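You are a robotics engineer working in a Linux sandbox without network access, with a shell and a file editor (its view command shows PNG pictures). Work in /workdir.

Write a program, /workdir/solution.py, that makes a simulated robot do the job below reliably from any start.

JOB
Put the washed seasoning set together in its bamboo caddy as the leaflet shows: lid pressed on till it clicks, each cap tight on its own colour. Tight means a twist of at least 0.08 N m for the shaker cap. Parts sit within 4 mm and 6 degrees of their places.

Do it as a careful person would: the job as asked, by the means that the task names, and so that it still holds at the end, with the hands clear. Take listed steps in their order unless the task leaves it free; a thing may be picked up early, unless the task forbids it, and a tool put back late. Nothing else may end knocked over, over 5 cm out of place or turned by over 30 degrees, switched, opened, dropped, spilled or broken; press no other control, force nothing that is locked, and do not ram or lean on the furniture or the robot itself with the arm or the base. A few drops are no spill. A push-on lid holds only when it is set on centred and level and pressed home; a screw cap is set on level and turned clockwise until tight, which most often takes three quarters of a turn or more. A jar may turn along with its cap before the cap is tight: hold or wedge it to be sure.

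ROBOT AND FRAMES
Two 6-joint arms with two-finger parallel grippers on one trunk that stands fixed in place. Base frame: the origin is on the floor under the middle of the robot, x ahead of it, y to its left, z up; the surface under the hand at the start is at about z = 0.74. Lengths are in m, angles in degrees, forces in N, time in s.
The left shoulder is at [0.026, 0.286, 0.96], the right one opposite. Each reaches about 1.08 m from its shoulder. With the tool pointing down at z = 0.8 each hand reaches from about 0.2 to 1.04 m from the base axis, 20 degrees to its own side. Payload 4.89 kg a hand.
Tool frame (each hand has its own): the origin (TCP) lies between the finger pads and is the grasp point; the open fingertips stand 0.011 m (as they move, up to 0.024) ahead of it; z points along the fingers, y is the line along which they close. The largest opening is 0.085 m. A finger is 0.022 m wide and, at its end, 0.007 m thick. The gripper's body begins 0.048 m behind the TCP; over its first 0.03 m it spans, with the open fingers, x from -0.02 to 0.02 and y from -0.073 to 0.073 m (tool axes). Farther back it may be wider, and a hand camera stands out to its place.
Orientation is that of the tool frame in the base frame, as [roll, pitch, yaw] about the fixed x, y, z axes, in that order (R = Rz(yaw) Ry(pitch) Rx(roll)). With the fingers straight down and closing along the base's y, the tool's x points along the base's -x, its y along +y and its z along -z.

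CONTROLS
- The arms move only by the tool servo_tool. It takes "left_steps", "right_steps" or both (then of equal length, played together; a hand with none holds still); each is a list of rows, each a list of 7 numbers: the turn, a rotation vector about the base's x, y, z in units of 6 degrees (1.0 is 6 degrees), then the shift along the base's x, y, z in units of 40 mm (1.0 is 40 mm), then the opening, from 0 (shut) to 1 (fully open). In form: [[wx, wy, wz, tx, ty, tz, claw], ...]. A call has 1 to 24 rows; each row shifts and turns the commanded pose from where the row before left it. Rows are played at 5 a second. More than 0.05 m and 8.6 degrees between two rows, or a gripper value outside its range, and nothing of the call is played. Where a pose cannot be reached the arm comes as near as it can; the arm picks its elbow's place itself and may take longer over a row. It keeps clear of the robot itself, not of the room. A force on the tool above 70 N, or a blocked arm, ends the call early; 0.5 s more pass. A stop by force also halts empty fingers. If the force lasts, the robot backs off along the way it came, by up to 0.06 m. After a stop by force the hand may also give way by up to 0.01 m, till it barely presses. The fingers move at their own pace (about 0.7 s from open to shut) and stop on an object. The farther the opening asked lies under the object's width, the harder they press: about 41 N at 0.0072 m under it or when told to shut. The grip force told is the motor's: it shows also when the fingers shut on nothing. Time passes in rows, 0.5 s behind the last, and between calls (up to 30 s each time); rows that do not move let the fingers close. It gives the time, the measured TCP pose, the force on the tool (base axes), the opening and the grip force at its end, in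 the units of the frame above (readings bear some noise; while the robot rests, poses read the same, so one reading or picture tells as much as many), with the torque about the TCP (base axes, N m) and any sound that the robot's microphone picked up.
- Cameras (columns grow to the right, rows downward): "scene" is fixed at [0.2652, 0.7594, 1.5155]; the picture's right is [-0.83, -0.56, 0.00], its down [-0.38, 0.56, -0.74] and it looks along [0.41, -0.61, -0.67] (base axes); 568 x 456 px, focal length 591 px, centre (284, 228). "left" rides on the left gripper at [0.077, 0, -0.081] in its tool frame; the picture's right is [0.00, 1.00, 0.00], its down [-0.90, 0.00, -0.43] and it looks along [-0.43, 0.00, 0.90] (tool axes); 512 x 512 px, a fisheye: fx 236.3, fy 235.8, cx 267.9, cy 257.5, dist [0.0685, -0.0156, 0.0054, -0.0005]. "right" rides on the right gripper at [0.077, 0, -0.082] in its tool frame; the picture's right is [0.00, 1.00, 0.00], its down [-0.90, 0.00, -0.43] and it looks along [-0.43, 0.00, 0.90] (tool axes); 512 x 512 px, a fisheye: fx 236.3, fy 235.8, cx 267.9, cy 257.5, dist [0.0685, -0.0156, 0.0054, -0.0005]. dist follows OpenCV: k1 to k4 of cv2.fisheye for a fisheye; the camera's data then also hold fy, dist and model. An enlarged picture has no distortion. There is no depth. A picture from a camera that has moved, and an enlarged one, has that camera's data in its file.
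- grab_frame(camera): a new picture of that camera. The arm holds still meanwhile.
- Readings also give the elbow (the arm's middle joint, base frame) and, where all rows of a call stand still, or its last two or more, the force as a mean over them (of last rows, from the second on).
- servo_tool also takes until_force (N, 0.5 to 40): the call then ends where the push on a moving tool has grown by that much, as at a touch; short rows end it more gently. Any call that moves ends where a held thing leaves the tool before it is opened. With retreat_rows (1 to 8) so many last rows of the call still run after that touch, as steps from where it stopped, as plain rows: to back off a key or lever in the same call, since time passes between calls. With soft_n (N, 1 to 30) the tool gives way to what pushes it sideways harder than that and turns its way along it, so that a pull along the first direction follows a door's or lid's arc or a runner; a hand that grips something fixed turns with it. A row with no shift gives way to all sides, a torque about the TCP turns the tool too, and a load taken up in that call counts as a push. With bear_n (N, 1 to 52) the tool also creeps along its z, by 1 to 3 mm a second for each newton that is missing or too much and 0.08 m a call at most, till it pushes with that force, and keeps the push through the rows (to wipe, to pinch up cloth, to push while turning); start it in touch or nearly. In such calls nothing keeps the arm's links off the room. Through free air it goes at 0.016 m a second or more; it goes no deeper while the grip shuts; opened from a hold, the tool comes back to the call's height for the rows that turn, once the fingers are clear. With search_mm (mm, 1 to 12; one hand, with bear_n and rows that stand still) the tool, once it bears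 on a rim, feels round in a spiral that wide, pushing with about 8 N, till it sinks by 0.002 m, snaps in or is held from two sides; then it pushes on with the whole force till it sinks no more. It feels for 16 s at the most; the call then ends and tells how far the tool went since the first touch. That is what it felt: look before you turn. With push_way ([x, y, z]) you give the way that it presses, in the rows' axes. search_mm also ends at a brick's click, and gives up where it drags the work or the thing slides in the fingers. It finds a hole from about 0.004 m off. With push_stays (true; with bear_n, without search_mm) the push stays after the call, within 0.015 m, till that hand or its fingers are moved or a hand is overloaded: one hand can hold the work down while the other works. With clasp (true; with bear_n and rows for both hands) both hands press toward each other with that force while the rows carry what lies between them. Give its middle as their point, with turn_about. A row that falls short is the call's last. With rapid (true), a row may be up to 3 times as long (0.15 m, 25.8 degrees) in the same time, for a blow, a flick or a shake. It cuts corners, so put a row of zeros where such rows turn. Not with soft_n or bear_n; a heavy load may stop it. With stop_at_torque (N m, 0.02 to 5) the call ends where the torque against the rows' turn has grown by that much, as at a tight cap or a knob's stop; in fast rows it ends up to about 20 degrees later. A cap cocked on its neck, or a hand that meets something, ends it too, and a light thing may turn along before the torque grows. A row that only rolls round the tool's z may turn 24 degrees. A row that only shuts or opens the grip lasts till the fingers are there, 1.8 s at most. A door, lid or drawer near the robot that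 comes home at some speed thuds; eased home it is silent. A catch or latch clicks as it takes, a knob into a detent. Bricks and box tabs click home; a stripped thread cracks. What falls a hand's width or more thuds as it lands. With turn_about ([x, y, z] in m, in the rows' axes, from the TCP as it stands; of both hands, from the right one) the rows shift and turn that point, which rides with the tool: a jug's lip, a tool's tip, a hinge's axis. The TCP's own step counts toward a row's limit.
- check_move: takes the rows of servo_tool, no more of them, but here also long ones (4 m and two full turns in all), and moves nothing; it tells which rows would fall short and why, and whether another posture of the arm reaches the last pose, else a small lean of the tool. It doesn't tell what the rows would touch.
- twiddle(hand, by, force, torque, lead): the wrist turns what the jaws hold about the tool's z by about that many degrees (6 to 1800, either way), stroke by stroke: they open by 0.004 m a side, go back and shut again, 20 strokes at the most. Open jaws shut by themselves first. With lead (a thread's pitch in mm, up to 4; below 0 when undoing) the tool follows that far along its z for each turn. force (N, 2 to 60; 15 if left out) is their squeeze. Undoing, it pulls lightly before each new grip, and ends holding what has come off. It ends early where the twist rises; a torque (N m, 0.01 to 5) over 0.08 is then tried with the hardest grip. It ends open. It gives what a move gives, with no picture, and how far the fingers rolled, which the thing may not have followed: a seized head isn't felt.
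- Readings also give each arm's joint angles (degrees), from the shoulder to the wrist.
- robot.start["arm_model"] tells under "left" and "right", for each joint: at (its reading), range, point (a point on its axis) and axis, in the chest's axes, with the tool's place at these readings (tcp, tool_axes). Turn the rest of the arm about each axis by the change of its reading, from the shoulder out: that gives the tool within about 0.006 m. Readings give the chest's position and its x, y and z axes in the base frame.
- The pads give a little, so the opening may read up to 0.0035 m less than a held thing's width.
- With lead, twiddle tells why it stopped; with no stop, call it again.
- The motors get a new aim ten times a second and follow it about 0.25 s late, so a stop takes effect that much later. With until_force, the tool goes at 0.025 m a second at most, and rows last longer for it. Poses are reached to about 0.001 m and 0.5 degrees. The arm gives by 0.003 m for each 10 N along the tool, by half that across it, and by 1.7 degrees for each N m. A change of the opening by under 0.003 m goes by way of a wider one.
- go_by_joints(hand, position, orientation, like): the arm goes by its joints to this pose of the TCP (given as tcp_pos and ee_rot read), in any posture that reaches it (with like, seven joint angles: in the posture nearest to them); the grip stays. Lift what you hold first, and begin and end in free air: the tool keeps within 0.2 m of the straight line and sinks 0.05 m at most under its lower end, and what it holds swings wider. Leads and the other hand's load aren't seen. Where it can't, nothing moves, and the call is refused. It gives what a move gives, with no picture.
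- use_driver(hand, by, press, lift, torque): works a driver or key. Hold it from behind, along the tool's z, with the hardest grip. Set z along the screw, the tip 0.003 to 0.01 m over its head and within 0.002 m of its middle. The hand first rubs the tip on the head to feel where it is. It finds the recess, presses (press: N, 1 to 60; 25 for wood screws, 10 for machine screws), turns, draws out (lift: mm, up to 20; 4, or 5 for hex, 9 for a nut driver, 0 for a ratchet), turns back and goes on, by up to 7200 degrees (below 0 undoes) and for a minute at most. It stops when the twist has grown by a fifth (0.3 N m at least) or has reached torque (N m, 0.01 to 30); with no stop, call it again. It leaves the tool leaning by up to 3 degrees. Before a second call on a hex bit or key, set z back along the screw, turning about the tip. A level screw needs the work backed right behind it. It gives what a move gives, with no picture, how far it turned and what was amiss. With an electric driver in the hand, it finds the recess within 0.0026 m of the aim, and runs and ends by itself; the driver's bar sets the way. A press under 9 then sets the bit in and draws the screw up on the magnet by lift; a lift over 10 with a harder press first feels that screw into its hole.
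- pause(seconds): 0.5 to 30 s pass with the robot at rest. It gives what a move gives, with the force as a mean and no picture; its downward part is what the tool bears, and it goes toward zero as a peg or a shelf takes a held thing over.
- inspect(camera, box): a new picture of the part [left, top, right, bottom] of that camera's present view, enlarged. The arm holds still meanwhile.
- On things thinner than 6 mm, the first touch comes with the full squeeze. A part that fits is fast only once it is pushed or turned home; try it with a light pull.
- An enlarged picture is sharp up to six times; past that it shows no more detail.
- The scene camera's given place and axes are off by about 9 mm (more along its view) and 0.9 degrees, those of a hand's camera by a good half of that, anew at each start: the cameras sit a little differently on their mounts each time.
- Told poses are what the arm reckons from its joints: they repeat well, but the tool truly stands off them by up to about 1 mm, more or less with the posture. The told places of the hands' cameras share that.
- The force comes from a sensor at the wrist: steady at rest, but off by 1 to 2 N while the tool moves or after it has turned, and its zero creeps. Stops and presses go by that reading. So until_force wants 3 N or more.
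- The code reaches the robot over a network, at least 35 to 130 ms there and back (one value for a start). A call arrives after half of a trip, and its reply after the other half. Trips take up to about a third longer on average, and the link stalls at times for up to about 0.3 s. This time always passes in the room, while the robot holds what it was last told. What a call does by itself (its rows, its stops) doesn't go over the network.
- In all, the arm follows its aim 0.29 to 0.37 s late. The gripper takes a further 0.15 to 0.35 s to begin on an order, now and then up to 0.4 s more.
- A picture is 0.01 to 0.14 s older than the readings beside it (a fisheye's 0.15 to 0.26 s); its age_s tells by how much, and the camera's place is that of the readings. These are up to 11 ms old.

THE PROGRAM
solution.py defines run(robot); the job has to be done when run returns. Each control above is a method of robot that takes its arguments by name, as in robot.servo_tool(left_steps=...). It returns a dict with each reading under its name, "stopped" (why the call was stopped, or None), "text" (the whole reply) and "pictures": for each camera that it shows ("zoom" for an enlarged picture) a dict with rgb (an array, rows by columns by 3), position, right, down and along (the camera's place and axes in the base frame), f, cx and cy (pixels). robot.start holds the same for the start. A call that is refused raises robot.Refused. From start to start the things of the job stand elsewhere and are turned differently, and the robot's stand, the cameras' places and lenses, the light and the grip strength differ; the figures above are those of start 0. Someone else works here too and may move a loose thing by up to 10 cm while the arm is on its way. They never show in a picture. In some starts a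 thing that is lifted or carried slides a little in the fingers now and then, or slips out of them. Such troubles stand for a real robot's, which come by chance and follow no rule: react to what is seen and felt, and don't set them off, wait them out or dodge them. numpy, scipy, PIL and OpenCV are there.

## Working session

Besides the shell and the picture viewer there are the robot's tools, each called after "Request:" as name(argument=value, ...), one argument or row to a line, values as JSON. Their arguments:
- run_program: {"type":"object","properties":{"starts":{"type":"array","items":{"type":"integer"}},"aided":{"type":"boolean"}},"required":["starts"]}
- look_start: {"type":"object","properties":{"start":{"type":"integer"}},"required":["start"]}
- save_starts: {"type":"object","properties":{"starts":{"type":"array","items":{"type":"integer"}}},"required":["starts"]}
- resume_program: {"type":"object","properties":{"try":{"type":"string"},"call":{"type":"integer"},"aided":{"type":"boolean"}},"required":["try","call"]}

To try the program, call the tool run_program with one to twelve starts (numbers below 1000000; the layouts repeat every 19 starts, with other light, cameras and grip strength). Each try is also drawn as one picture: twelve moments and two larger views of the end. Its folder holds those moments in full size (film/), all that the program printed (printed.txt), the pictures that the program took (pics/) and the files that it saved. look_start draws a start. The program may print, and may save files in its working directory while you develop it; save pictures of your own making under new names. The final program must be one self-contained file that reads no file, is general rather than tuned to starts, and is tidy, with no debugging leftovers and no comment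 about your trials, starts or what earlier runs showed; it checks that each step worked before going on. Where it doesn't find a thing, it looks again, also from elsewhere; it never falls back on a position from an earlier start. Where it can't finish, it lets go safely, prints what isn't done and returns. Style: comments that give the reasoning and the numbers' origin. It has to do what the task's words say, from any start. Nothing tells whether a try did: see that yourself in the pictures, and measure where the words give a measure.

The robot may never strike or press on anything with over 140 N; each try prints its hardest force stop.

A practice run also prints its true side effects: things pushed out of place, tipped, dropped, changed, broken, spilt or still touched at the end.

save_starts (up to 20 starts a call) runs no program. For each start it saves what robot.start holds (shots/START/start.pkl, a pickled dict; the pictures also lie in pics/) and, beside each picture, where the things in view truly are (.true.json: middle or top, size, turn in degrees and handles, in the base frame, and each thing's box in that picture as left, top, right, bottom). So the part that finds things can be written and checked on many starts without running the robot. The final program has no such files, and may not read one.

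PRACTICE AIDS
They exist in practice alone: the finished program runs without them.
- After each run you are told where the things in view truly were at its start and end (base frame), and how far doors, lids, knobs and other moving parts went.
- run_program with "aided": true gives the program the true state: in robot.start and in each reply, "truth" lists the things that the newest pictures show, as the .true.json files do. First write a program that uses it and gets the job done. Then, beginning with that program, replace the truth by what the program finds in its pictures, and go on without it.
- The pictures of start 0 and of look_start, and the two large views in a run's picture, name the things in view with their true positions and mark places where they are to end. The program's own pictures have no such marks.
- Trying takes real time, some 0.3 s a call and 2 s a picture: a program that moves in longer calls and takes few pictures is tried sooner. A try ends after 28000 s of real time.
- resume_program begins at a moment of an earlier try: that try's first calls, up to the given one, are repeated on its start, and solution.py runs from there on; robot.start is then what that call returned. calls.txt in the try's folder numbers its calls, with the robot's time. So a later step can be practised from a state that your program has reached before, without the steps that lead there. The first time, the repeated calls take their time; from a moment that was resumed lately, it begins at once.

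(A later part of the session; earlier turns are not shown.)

Request:
run_program(
  starts=[38,39,53,55],
)

```text
start 38: the program ran to its end; ended at 1027 s after 615 calls; force stops 1, the hardest at 77 N; side effects: sb cumin is still touched; sb cumin cap is still touched; picture: runs/010_start38/film.png
truly, at the start (base frame, m): clear tub middle [0.802, 0.28, 0.776], turned 180.0 degrees; dipper well middle [0.622, -0.039, 0.763], turned 126.0 degrees; corner cup middle [0.564, -0.121, 0.765], turned 146.0 degrees; corner cup middle [0.642, -0.469, 0.765], turned -57.0 degrees; corner cup middle [0.73, -0.144, 0.765], turned 11.0 degrees; corner cup middle [0.951, -0.285, 0.765], turned -19.0 degrees; little dipper middle [0.611, 0.061, 0.77], turned 145.0 degrees; seal frame middle [0.627, 0.257, 0.745], turned -92.0 degrees; chilli shaker middle [0.632, -0.359, 0.78], turned 163.0 degrees; cumin shaker middle [0.761, -0.319, 0.78], turned 66.0 degrees; peppercorn shaker middle [0.684, -0.23, 0.78], turned -66.0 degrees; tub lid middle [0.719, 0.482, 0.756], turned -5.0 degrees; shaker cap middle [0.586, -0.21, 0.748], turned 61.0 degrees; shaker cap middle [0.603, 0.119, 0.748], turned 46.0 degrees; shaker cap middle [0.825, -0.202, 0.748], turned 31.0 degrees; bamboo caddy middle [0.79, 0.047, 0.752], turned -90.0 degrees
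truly, at the end (base frame, m): clear tub middle [0.86, 0.255, 0.784], turned 138.0 degrees; dipper well middle [0.86, 0.255, 0.775], turned 138.0 degrees; corner cup middle [0.812, 0.253, 0.777], turned 138.0 degrees; corner cup middle [0.861, 0.208, 0.777], turned -132.0 degrees; corner cup middle [0.907, 0.257, 0.777], turned -42.0 degrees; corner cup middle [0.857, 0.302, 0.777], turned 49.0 degrees; little dipper middle [0.859, 0.255, 0.788], turned -132.0 degrees; seal frame middle [0.86, 0.255, 0.819], turned -131.0 degrees; chilli shaker middle [0.827, 0.12, 0.788], turned 138.0 degrees; cumin shaker middle [0.679, 0.52, 0.889], turned 75.0 degrees; peppercorn shaker middle [0.735, 0.211, 0.792], turned -132.0 degrees; tub lid middle [0.86, 0.255, 0.834], turned -42.0 degrees; shaker cap middle [0.586, -0.21, 0.748], turned 61.0 degrees; shaker cap middle [0.68, 0.521, 0.929], turned -167.0 degrees; shaker cap middle [0.74, 0.216, 0.828], turned -177.0 degrees; bamboo caddy middle [0.836, 0.227, 0.752], turned -132.0 degrees
Trouble: the corner cup is not where it was.
Trouble: the corner cup stopped 50 mm above its place.
Trouble: the corner cup stopped 46 mm above its place.
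Trouble: the corner cup stopped 45 mm above its place.
Trouble: the caddy is not where it was.
Trouble: the yellow shaker stopped 5 mm above its place.
Trouble: the caddy is not where it was.
Trouble: the caddy is not where it was.
Trouble: the caddy is not where it was.
Trouble: the caddy is not where it was.
Trouble: the caddy is not where it was.
Trouble: the caddy is not where it was.
Trouble: the caddy is not where it was.
Trouble: the yellow cap doesn't sit right.
Trouble: the yellow cap has to be lined up anew.
Trouble: the yellow cap stopped 20 mm above its place.
Trouble: the yellow cap stopped 20 mm above its place.
Trouble: the yellow cap has to be lined up anew.
Trouble: the yellow cap has to be lined up anew.
Trouble: the yellow cap has to be lined up anew.
Trouble: the yellow cap has to be lined up anew.
Trouble: the yellow cap stopped 19 mm above its place.
Trouble: the yellow cap stopped 19 mm above its place.
Trouble: the yellow cap has to be lined up anew.
Stopped, since ten tries at one step have failed. Not in place: yellow cap, red cap.

start 39: the program ran to its end; ended at 392 s after 251 calls; force stops 0; side effects: none; picture: runs/010_start39/film.png
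truly, at the start (base frame, m): clear tub middle [0.921, 0.353, 0.776], turned -94.0 degrees; dipper well middle [0.584, 0.167, 0.763], turned -106.0 degrees; corner cup middle [0.925, -0.094, 0.765], turned -70.0 degrees; corner cup middle [1.048, -0.206, 0.765], turned 155.0 degrees; corner cup middle [0.659, -0.27, 0.765], turned 137.0 degrees; corner cup middle [0.801, -0.179, 0.765], turned -109.0 degrees; little dipper middle [0.731, -0.069, 0.77], turned -88.0 degrees; seal frame middle [0.723, 0.334, 0.745], turned 83.0 degrees; chilli shaker middle [0.719, -0.411, 0.78], turned -102.0 degrees; cumin shaker middle [0.866, -0.304, 0.78], turned 119.0 degrees; peppercorn shaker middle [0.871, -0.397, 0.78], turned 109.0 degrees; tub lid middle [0.721, 0.521, 0.756], turned -77.0 degrees; shaker cap middle [0.636, -0.064, 0.748], turned 18.0 degrees; shaker cap middle [0.881, -0.221, 0.748], turned 5.0 degrees; shaker cap middle [0.67, 0.134, 0.748], turned -172.0 degrees; bamboo caddy middle [0.84, 0.097, 0.752], turned -90.0 degrees
truly, at the end (base frame, m): clear tub middle [0.84, 0.134, 0.784], turned -90.0 degrees; dipper well middle [0.84, 0.134, 0.775], turned -89.0 degrees; corner cup middle [0.807, 0.101, 0.777], turned -180.0 degrees; corner cup middle [1.048, -0.206, 0.765], turned 155.0 degrees; corner cup middle [0.659, -0.27, 0.765], turned 137.0 degrees; corner cup middle [0.803, -0.181, 0.765], turned -109.0 degrees; little dipper middle [0.731, -0.069, 0.77], turned -88.0 degrees; seal frame middle [0.723, 0.334, 0.745], turned 83.0 degrees; chilli shaker middle [0.719, -0.411, 0.78], turned -102.0 degrees; cumin shaker middle [0.866, -0.304, 0.78], turned 119.0 degrees; peppercorn shaker middle [0.871, -0.397, 0.78], turned 109.0 degrees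; tub lid middle [0.721, 0.521, 0.756], turned -77.0 degrees; shaker cap middle [0.636, -0.064, 0.748], turned 18.0 degrees; shaker cap middle [0.881, -0.221, 0.748], turned 5.0 degrees; shaker cap middle [0.67, 0.134, 0.748], turned -172.0 degrees
Trouble: stopped in row 9 (left hand): the held thing left the tool; the commanded pose is now the measured one.
Trouble: the fingers met something at the corner cup.
Trouble: the fingers met something at the corner cup.
Trouble: the fingers met something at the corner cup.
Trouble: the fingers met something at the corner cup.
Trouble: the fingers met something at the corner cup.
Trouble: the fingers met something at the corner cup.
Trouble: the fingers met something at the corner cup.
Trouble: the fingers met something at the corner cup.
Trouble: the fingers met something at the corner cup.
Trouble: the fingers met something at the corner cup.
Trouble: the fingers met something at the corner cup.
Stopped, since ten tries at one step have failed. Not in place: corner cup, corner cup, corner cup, dipper, seal frame, lid, green shaker, yellow shaker, red shaker, green cap, yellow cap, red cap.

start 53: the program ran to its end; ended at 661 s after 419 calls; force stops 0; side effects: none; picture: runs/010_start53/film.png
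truly, at the start (base frame, m): clear tub middle [0.915, 0.333, 0.776], turned -14.0 degrees; dipper well middle [0.725, 0.164, 0.763], turned -163.0 degrees; corner cup middle [0.804, -0.202, 0.765], turned -176.0 degrees; corner cup middle [0.734, 0.025, 0.765], turned -23.0 degrees; corner cup middle [0.733, -0.105, 0.765], turned 73.0 degrees; corner cup middle [0.765, -0.418, 0.765], turned 156.0 degrees; little dipper middle [1.043, -0.051, 0.77], turned -61.0 degrees; seal frame middle [0.72, 0.314, 0.745], turned -97.0 degrees; chilli shaker middle [1.003, -0.308, 0.78], turned -12.0 degrees; cumin shaker middle [0.919, -0.223, 0.78], turned 21.0 degrees; peppercorn shaker middle [0.675, -0.294, 0.78], turned 132.0 degrees; tub lid middle [0.796, 0.556, 0.756], turned 26.0 degrees; shaker cap middle [0.898, -0.069, 0.748], turned 118.0 degrees; shaker cap middle [0.717, -0.215, 0.748], turned -14.0 degrees; shaker cap middle [0.788, -0.301, 0.748], turned 43.0 degrees
truly, at the end (base frame, m): clear tub middle [0.891, 0.133, 0.784], turned 0.0 degrees; corner cup middle [0.858, 0.1, 0.777], turned -180.0 degrees; corner cup middle [0.858, 0.167, 0.777], turned 90.0 degrees; corner cup middle [0.924, 0.1, 0.777], turned -90.0 degrees; corner cup middle [0.925, 0.165, 0.777], turned 0.0 degrees; little dipper middle [0.891, 0.133, 0.788], turned -89.0 degrees; seal frame middle [0.891, 0.133, 0.819], turned -91.0 degrees; chilli shaker middle [1.003, -0.308, 0.78], turned -12.0 degrees; cumin shaker middle [0.719, 0.045, 0.78], turned -60.0 degrees; peppercorn shaker middle [0.828, 0.012, 0.788], turned -179.0 degrees; tub lid middle [0.891, 0.133, 0.834], turned -1.0 degrees; shaker cap middle [0.898, -0.069, 0.748], turned 118.0 degrees; shaker cap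 middle [0.717, -0.215, 0.748], turned -14.0 degrees; shaker cap middle [0.788, -0.301, 0.748], turned 43.0 degrees
Trouble: the tub is not where it was.
Trouble: the yellow shaker stopped 14 mm above its place.
Trouble: the yellow shaker stopped 15 mm above its place.
Trouble: the yellow shaker stopped 13 mm above its place.
Trouble: the yellow shaker stopped 14 mm above its place.
Trouble: the yellow shaker stopped 16 mm above its place.
Trouble: the yellow shaker stopped 13 mm above its place.
Trouble: the yellow shaker stopped 13 mm above its place.
Trouble: the yellow shaker stopped 13 mm above its place.
Trouble: the yellow shaker stopped 16 mm above its place.
Trouble: the yellow shaker stopped 14 mm above its place.
Trouble: the yellow shaker stopped 12 mm above its place.
Stopped, since ten tries at one step have failed. Not in place: yellow shaker, red shaker, green cap, yellow cap, red cap.

start 55: the program ran to its end; ended at 552 s after 357 calls; force stops 0; side effects: sb dipper is still touched; picture: runs/010_start55/film.png
truly, at the start (base frame, m): clear tub middle [0.805, 0.296, 0.776], turned 79.0 degrees; dipper well middle [0.615, 0.124, 0.763], turned 105.0 degrees; corner cup middle [0.631, -0.022, 0.765], turned -83.0 degrees; corner cup middle [0.833, -0.348, 0.765], turned 116.0 degrees; corner cup middle [0.622, -0.117, 0.765], turned -165.0 degrees; corner cup middle [0.561, -0.284, 0.765], turned 17.0 degrees; little dipper middle [0.932, 0.125, 0.77], turned 165.0 degrees; seal frame middle [0.619, 0.293, 0.745], turned -79.0 degrees; chilli shaker middle [0.716, -0.403, 0.78], turned -68.0 degrees; cumin shaker middle [0.742, -0.224, 0.78], turned -122.0 degrees; peppercorn shaker middle [0.839, -0.229, 0.78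], turned -89.0 degrees; tub lid middle [0.772, 0.493, 0.756], turned -146.0 degrees; shaker cap middle [0.721, -0.327, 0.748], turned -109.0 degrees; shaker cap middle [0.633, 0.055, 0.748], turned -84.0 degrees; shaker cap middle [0.537, -0.121, 0.748], turned -128.0 degrees; bamboo caddy middle [0.79, 0.047, 0.752], turned -90.0 degrees
truly, at the end (base frame, m): clear tub middle [0.789, 0.085, 0.784], turned 90.0 degrees; dipper well middle [0.789, 0.086, 0.775], turned 90.0 degrees; corner cup middle [0.755, 0.052, 0.777], turned 180.0 degrees; corner cup middle [0.756, 0.119, 0.777], turned 89.0 degrees; corner cup middle [0.823, 0.053, 0.777], turned -90.0 degrees; corner cup middle [0.823, 0.118, 0.777], turned 0.0 degrees; little dipper middle [0.685, 0.52, 0.908], turned 180.0 degrees; seal frame middle [0.619, 0.293, 0.745], turned -79.0 degrees; chilli shaker middle [0.716, -0.403, 0.78], turned -68.0 degrees; cumin shaker middle [0.742, -0.224, 0.78], turned -122.0 degrees; peppercorn shaker middle [0.839, -0.229, 0.78], turned -89.0 degrees; tub lid middle [0.772, 0.493, 0.756], turned -146.0 degrees; shaker cap middle [0.721, -0.327, 0.748], turned -109.0 degrees; shaker cap middle [0.633, 0.055, 0.748], turned -84.0 degrees; shaker cap middle [0.537, -0.121, 0.748], turned -128.0 degrees
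Trouble: the dipper well stopped 5 mm above its place.
Trouble: the dipper well stopped 5 mm above its place.
Trouble: the corner cup stopped 42 mm above its place.
Trouble: the dipper stopped 5 mm above its place.
Trouble: the dipper stopped 5 mm above its place.
Trouble: the dipper stopped 5 mm above its place.
Trouble: the dipper stopped 5 mm above its place.
Trouble: the dipper stopped 5 mm above its place.
Trouble: the dipper stopped 5 mm above its place.
Trouble: the dipper stopped 5 mm above its place.
Trouble: the dipper stopped 5 mm above its place.
Trouble: the dipper stopped 5 mm above its place.
Trouble: the dipper stopped 5 mm above its place.
Trouble: the dipper stopped 5 mm above its place.
Stopped, since ten tries at one step have failed. Not in place: dipper, seal frame, lid, green shaker, yellow shaker, red shaker, green cap, yellow cap, red cap.
```

```bash
cd /workdir; for s in 38 39 53 55; do echo == $s; grep -e mount -e misses -e END runs/010_start$s/log.txt | cut -c1-220; done; echo; sed -n 1,200p runs/010_start55/log.txt | grep -v -e seek -e hues -e misses -e mount -e wide | sed -n 1,62p | cut -c1-130
```

```text
== 38
[18 32s]     misses [[-0.3, 0.2, -0.0, 0.2, -0.0, 0.0], [0.2, -0.1, -0.4, 0.3, 0.0, 0.0], [-0.1, 0.3, 0.3, 0.2, 0.1, 0.0], [0.2, -0.4, 0.0, 0.1, 0.0, -0.1]]
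[18 32s] mount left [  4.3   2.4 -10.7  -0.2  -0.   -0. ] 0.0004402503247296355
[53 98s]     misses [[-0.2, -0.2, 0.8, 0.1, 0.1, 0.0], [0.1, -0.4, 0.1, 0.1, -0.0, 0.0], [0.6, 0.2, -0.4, 0.1, -0.0, -0.0], [-0.4, 0.4, -0.5, 0.2, -0.0, -0.0]]
[53 98s] mount right [ 7.   1.6 -8.2  0.1 -0.1  0.3] 0.0008224775566523499
[496 834s]    ! servo_tool ['stopped in row 4 (right hand): the torque grew by the amount asked; the commanded pose is now the measured one']
[497 836s]    ! servo_tool ['stopped in row 7 (right hand): the torque grew by the amount asked; the commanded pose is now the measured one']
[527 900s]    ! servo_tool ['stopped in row 4 (left hand): the torque grew by the amount asked; the commanded pose is now the measured one']
[528 901s]    ! servo_tool ['stopped in row 5 (left hand): the torque grew by the amount asked; the commanded pose is now the measured one']
[615 1027s] END real 1681 cpu 102
== 39
[18 32s]     misses [[0.1, -0.1, 0.4, 0.3, 0.1, 0.0], [-0.2, 0.0, -0.2, 0.1, 0.1, 0.0], [0.0, 0.1, -0.2, 0.1, 0.0, 0.1], [0.1, 0.0, -0.1, 0.3, -0.1, -0.1]]
[18 32s] mount left [-0.3  1.8 -7.5  0.2 -0.  -0.1] 0.0004056635455284598
[53 97s]     misses [[-0.1, -0.1, 0.3, 0.2, -0.0, -0.0], [0.1, -0.1, 0.2, 0.2, 0.0, 0.0], [0.1, 0.1, -0.2, 0.2, -0.0, 0.0], [-0.1, 0.1, -0.3, 0.1, -0.1, 0.0]]
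[53 97s] mount right [-2.6  7.2  2.3 -0.1  0.2  0.2] 0.00033358291658499764
[251 392s] END real 421 cpu 44
== 53
[18 33s]     misses [[0.0, -0.0, -0.2, 0.1, -0.1, 0.0], [-0.1, -0.0, -0.0, 0.2, -0.1, 0.1], [0.1, 0.2, 0.3, 0.1, -0.0, 0.1], [0.1, -0.1, -0.1, 0.1, -0.1, -0.1]]
[18 33s] mount left [-1.4  2.  -5.9 -0.2 -0.1  0.4] 0.00031156675661337324
[52 99s]     misses [[-0.4, -0.3, 0.8, -0.0, -0.0, -0.0], [0.2, -0.3, 0.1, 0.0, 0.0, -0.0], [0.4, 0.1, -0.2, 0.2, -0.1, 0.0], [-0.3, 0.5, -0.7, 0.2, -0.3, -0.0]]
[52 99s] mount right [  3.4  -3.1 -10.8   0.1   0.2   0.5] 0.000943599320391295
[419 661s] END real 851 cpu 50
== 55
[18 33s]     misses [[0.0, -0.1, 0.0, 0.2, -0.1, 0.0], [-0.2, 0.0, 0.0, 0.1, 0.0, -0.0], [0.1, 0.2, -0.0, 0.1, 0.0, 0.0], [0.0, -0.1, -0.1, 0.2, -0.1, -0.1]]
[18 33s] mount left [ 5.  -3.6 -3.6 -0.   0.   0.3] 0.00021230922722210668
[51 100s]     misses [[-0.2, -0.1, 0.8, 0.1, -0.0, 0.0], [-0.1, -0.1, -0.1, 0.1, 0.1, 0.0], [0.3, -0.2, -0.2, 0.2, 0.0, 0.0], [-0.0, 0.4, -0.5, 0.1, -0.2, -0.1]]
[51 100s] mount right [  4.8   0.5 -10.6   0.    0.2   0. ] 0.0007949158731510915
[357 552s] END real 723 cpu 85

[9 17s]   v2 cal caddy 0.88  [-4.2 -1.  -3.6  0.1 -0.  -0. ]
[12 22s]   v3 cal caddy 0.91 F [ 1.9  4.4 -3.6  0.1  0.  -0.1]
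[15 28s]   v4 cal caddy 0.91  [-3.2 11.8 -3.6  0.1  0.  -0. ]
[18 33s]   v5 cal caddy 0.90 F [-10.4   6.4  -3.6   0.2  -0.1  -0.1]
[22 42s]   v6 leaf leaflet 0.96 F ([0.992, 0.039, 0.737], 2)
[42 84s]   v18 cal caddy 0.87  [-5.5  4.4 -9.6  0.2  0.1 -0.3]
[45 90s]   v19 cal caddy 0.93 F [  2.7   3.1 -10.5   0.3  -0.   -0.3]
[48 95s]   v20 cal caddy 0.93  [  3.   -5.3 -10.3   0.1  -0.2  -0.3]
[51 100s]   v21 cal caddy 0.91 F [ -5.5  -4.3 -10.7  -0.1  -0.1  -0.4]
[88 161s] PLAN tub left 0 2.7 True 1
[94 173s]   v42 meas tub 0.73  [ 0.1 -0.5  0.1 -0.   0.   0.1]
[97 179s] grip 2.8 32.0 [0.3 0.3 0.1]
[101 186s]   v43 held tub 0.63  [-0.3  0.6  0.3 -0.5 -0.1 -0.1]
[102 186s]   v44 held tub 0.73  [-0.3  0.7  0.2 -0.5 -0.1 -0.1]
[103 186s]   v45 held tub 0.76  [-0.4  0.6  0.2 -0.5 -0.1 -0.2]
[104 186s]   v46 meas caddy 0.85  [ 2.1  0.6 -0.1 -0.   0.   0.4]
[106 190s] down True [-0.2 -0.1  0.2 -0.1  0.1  0. ] [ 0.1 -0.3 -1.4]
[110 194s]   v47 meas tub 0.75  [-0.3  0.9  0.3  0.   0.3 -0.2]
[110 194s] PLAN dipper well left 0 29.5 True 1
[114 199s]   v48 meas dipper well 0.99  [ 0.2  0.8  0.4 -0.   0.  -0.1]
[117 204s] grip 29.3 37.2 [ 0.  -0.5  0.4]
[121 210s]   v49 held dipper well 0.94  [ 0.2  1.1 -0.8 -0.3  0.   0.1]
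[122 210s]   v50 meas tub 0.83  [-0.   0.2  0.  -0.   0.  -0. ]
[124 216s] down True [-0.  -0.1  4.6  0.1 -0.2  0.1] [-0.1  0.4 -1.1]
[124 216s] TROUBLE the dipper well stopped 5 mm above its place
[126 220s] PLAN dipper well left 0 29.5 True 0
[129 222s]   v51 held dipper well 0.94  [ 0.1  0.  -0.1 -0.   0.  -0. ]
[130 222s]   v52 meas tub 0.82  [ 0.1 -0.2  0.2 -0.   0.   0. ]
[132 228s] down True [ 0.1 -0.3  4.6  0.1 -0.1  0.1] [ 0.2 -0.3 -0.7]
[132 228s] TROUBLE the dipper well stopped 5 mm above its place
[134 232s] PLAN dipper well left 0 29.5 True 0
[137 234s]   v53 held dipper well 0.94  [ 0.  0. -0.  0. -0. -0.]
[138 234s]   v54 meas tub 0.84  [ 0.  -0.4  0.1 -0.   0.   0. ]
[140 240s] down True [ 0.7  0.2  0.9 -0.2  0.2 -0.4] [ 0.3 -0.4  0.3]
[144 245s]   v55 meas dipper well 0.98  [-0.6 -0.4  0.5 -0.   0.5 -0.4]
[144 245s] PLAN corner cup right 0 3 True 1
[150 257s]   v56 meas corner cup 0.94  [-1.9 -0.   0.1  0.1 -0.  -0.5]
[153 262s] grip 2.8 31.7 [0.2 0.3 0.4]
[157 268s]   v57 held corner cup 0.91  [ 1.   0.  -0.5  0.2 -0.6  0.5]
[158 268s]   v58 meas tub 0.86  [-2.2 -0.1  0.1  0.1 -0.  -0.6]
[160 272s] down True [ 0.4 -0.3 42.   0.3  0.3  0.1] [ 0.3 -0.4  0.7]
[160 272s] TROUBLE the corner cup stopped 42 mm above its place
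[162 276s] PLAN corner cup right 0 3 True 2
[165 281s]   v59 held corner cup 0.91  [-0.1 -0.1 -0.  -0.  -0.1 -0. ]
[166 281s]   v60 meas tub 0.86  [ 0.4 -1.  -0.2 -0.  -0.2  0. ]
[168 287s] down True [ 0.4  0.4  0.7  0.   0.2 -0. ] [0.9 0.3 0.4]
[172 292s]   v61 meas corner cup 0.95  [-0.3  0.  -0.1  0.  -0.5 -0.2]
[172 292s] PLAN corner cup right 0 3 True 2
[176 298s]   v62 meas corner cup 0.92  [ 2.  -0.4  0.1  0.1 -0.   0.1]
[179 302s] grip 2.8 31.3 [ 0.1 -0.2 -0.3]
[183 310s]   v63 held corner cup 0.94  [ 1.3 -0.3 -0.4  0.1 -0.5  0.1]
[184 310s]   v64 meas tub 0.96  [-1.1 -0.4 -0.2  0.   0.1 -0.2]
[186 316s] down True [ 0.5 -0.3  0.7  0.  -0.3 -0.1] [ 0.  -0.6  1.1]
[190 321s]   v65 meas corner cup 0.92  [-0.2  1.1  0.2  0.2 -0.1 -0.3]
[190 321s] PLAN corner cup left 0 3 True 2
[197 336s]   v66 meas corner cup 0.92  [ 1.7 -2.2  0.3  0.  -0.   0.6]
[200 341s] grip 2.8 31.7 [ 0.1 -0.5  0.1]
[204 348s]   v67 held corner cup 0.93  [-1.5  1.5 -1.1 -0.2 -0.3  0.1]
[205 348s]   v68 meas tub 0.91  [ 2.   1.2  0.1  0.  -0.1  0.5]
[207 354s] down True [0.2 0.6 1.2 0.1 0.1 0.1] [0.2 0.  0.6]
[211 359s]   v69 meas corner cup 0.96  [ 0.7  1.4  0.6 -0.3 -0.3  0.2]
[211 359s] PLAN corner cup left 0 3 True 1
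```

```bash
cd /workdir && wc -l src/*.py && cat src/a_head.py src/b_shape.py
```

```text
   93 src/a_head.py
   92 src/b_shape.py
  277 src/c_parts.py
  116 src/d_view.py
  172 src/e_find.py
  165 src/f_arm.py
  181 src/g_plan.py
  192 src/h_scene.py
  256 src/i_job.py
   57 src/z_dev.py
 1601 total
"""Assembles the seasoning set in its bamboo caddy."""

import collections
import contextlib
import functools
import itertools
from dataclasses import dataclass, replace

import cv2
import numpy as np
from scipy.optimize import least_squares
from scipy.spatial.transform import Rotation

MM = 0.001
UP = np.array([0.0, 0.0, 1.0])
HANDS = ("left", "right")


# ---------------------------------------------------------------- poses (4 x 4 matrices)

def shift(x=0.0, y=0.0, z=0.0):
    pose = np.eye(4)
    pose[:3, 3] = x, y, z
    return pose


def turn(axis, degrees):
    i, j = {"x": (1, 2), "y": (2, 0), "z": (0, 1)}[axis]
    cos, sin = np.cos(np.radians(degrees)), np.sin(np.radians(degrees))
    pose = np.eye(4)
    pose[i, i], pose[i, j], pose[j, i], pose[j, j] = cos, -sin, sin, cos
    return pose


def upright(x, y, z, yaw):
    return shift(x, y, z) @ turn("z", yaw)


def swung(pose, centre, degrees):
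    """The pose turned about the plumb line through a point."""
    return shift(*centre) @ turn("z", degrees) @ shift(*-centre) @ pose


def inverse(pose):
    back = np.eye(4)
    back[:3, :3] = pose[:3, :3].T
    back[:3, 3] = -pose[:3, 3] @ pose[:3, :3]
    return back


def carry(pose, points):
    """Points given in a frame, as seen from that frame's parent."""
    return np.asarray(points) @ pose[:3, :3].T + pose[:3, 3]


def nudged(pose, change):
    """The pose shifted by change[:3] and turned on the spot by the rotation vector change[3:]."""
    new = pose.copy()
    new[:3, :3] = cv2.Rodrigues(np.array(change[3:], float))[0] @ pose[:3, :3]
    new[:3, 3] += change[:3]
    return new


def change_between(old, new):
    spin = Rotation.from_matrix(new[:3, :3] @ old[:3, :3].T).as_rotvec()
    return np.r_[new[:3, 3] - old[:3, 3], spin]


def yaw_of(pose):
    return np.degrees(np.arctan2(pose[1, 0] - pose[0, 1], pose[0, 0] + pose[1, 1]))


def tilt_of(pose):
    return np.degrees(np.arccos(np.clip(pose[2, 2], -1, 1)))


def wrapped(degrees, period=360.0):
    return (degrees + period / 2) % period - period / 2


def length(vectors):
    return np.linalg.norm(vectors, axis=-1)


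def unit(vectors):
    return vectors / (length(vectors)[..., None] + 1e-15)


def apart(one, other):
    """Horizontal distance between two poses."""
    return length(one[:2, 3] - other[:2, 3])


# ---------------------------------------------------------------- shapes

def oblong(width, depth, corner, z, x=0.0, y=0.0):
    """A ring of points, anticlockwise, round a rectangle with rounded corners."""
    points = []
    for quarter, (sx, sy) in enumerate([(1, 1), (-1, 1), (-1, -1), (1, -1)]):
        for angle in np.radians(90 * quarter + np.linspace(0, 90, 5 if corner else 1)):
            points.append([x + sx * (width / 2 - corner) + corner * np.cos(angle),
                           y + sy * (depth / 2 - corner) + corner * np.sin(angle), z])
    return np.array(points)


def square(width, corner, z, x=0.0, y=0.0):
    return oblong(width, width, corner, z, x, y)


def circle(width, z, x=0.0, y=0.0, corners=36):
    angles = np.linspace(0, 2 * np.pi, corners, endpoint=False)
    return np.c_[x + width / 2 * np.cos(angles), y + width / 2 * np.sin(angles), np.full(corners, z)]


def closed(*rings):
    """A skin over these rings, with both ends shut."""
    first, last = (np.tile(ring.mean(axis=0), (len(ring), 1)) for ring in (rings[0], rings[-1]))
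    return [first, *rings, last]


def tube(*rings):
    """A skin over these rings that runs back into itself."""
    return [*rings, *rings[:2]]


class Shape:
    """A thing's surface, given in mm: it tells which of its edges an eye sees and what it hides.

    A skin is a list of rings, from the bottom up the outside and down the inside. Clear skins
    hide nothing. A mark is a printed outline, anticlockwise as seen from outside.
    """

    def __init__(self, solid=(), clear=(), marks=(), spacing=2.0, clear_spacing=2.0):
        edges, triangles = [], []
        for rings, opaque in [(r, True) for r in solid] + [(r, False) for r in clear]:
            here = np.array(rings) * MM
            ahead = np.roll(here, -1, axis=1)
            faces = unit(np.cross(ahead[1:] - here[:-1], here[1:] - ahead[:-1]))
            edges.append((here[1:-1], ahead[1:-1], faces[:-1], faces[1:], opaque))
            edges.append((here[:-1], here[1:], np.roll(faces, 1, axis=1), faces, opaque))
            if opaque:
                triangles.append(np.stack([here[:-1], ahead[:-1], ahead[1:]], 2).reshape(-1, 3, 3))
                triangles.append(np.stack([here[:-1], ahead[1:], here[1:]], 2).reshape(-1, 3, 3))
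        for outline in marks:
            here = np.array(outline) * MM
            face = np.tile(unit(np.cross(here[1] - here[0], here[2] - here[1])), (len(here), 1))
            edges.append((here, np.roll(here, -1, axis=0), face, face, None))

        samples = []
        for *columns, opaque in edges:
            for start, end, one, other in zip(*(c.reshape(-1, 3) for c in columns)):
                fold = one @ other
                if length(end - start) < 0.05 * MM or (fold > 0.9999 and opaque is not None):
                    continue
                # A fold of over 60 degrees shows by its shading; a chamfer only as an outline.
                shows = opaque is None or (opaque and fold < 0.5)
                count = max(1, round(length(end - start) / MM / (clear_spacing if opaque is False else spacing)))
                for share in (np.arange(count) + 0.5) / count:
                    samples.append([*(start + share * (end - start)), *unit(end - start), *one, *other, shows])
        samples = np.array(samples)
        self.points, self.tangents = samples[:, 0:3], samples[:, 3:6]
        self.faces, self.shows = samples[:, 6:12].reshape(-1, 2, 3), samples[:, 12] > 0
        triangles = np.concatenate(triangles) if triangles else np.zeros((0, 3, 3))
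        area = length(np.cross(triangles[:, 1] - triangles[:, 0], triangles[:, 2] - triangles[:, 0]))
        self.triangles = triangles[area > 1e-9]

    def hides(self, eye, points):
        """Which points lie behind the solid skins, for an eye; all in the shape's frame."""
        rays = np.float32(points - eye)
        a, b, c = (self.triangles - eye).transpose(1, 0, 2)
        volume = np.sum(np.cross(a, b) * c, axis=1)
        a, b, c, volume = (v[volume < -1e-13] for v in (a, b, c, volume))
        # Each ray as a sum of the rays to a triangle's corners: it passes through the triangle
        # if all three shares are positive, and ends behind it if they add up to more than one.
        shares = [rays @ np.float32(np.cross(p, q).T / volume) for p, q in ((b, c), (c, a), (a, b))]
        beyond = np.float32(1 + 0.4 * MM / length(rays))[:, None]
        return np.any((shares[0] > 0) & (shares[1] > 0) & (shares[2] > 0) & (sum(shares) > beyond), axis=1)

    def edges_seen(self, eye):
        """Indices of the edge points that show to an eye, which is given in the shape's frame."""
        facing = np.einsum("nfk,nk->nf", self.faces, eye - self.points) > 0
        seen = np.flatnonzero((facing[:, 0] != facing[:, 1]) | (self.shows & facing[:, 0]))
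        return seen[~self.hides(eye, self.points[seen])]
```

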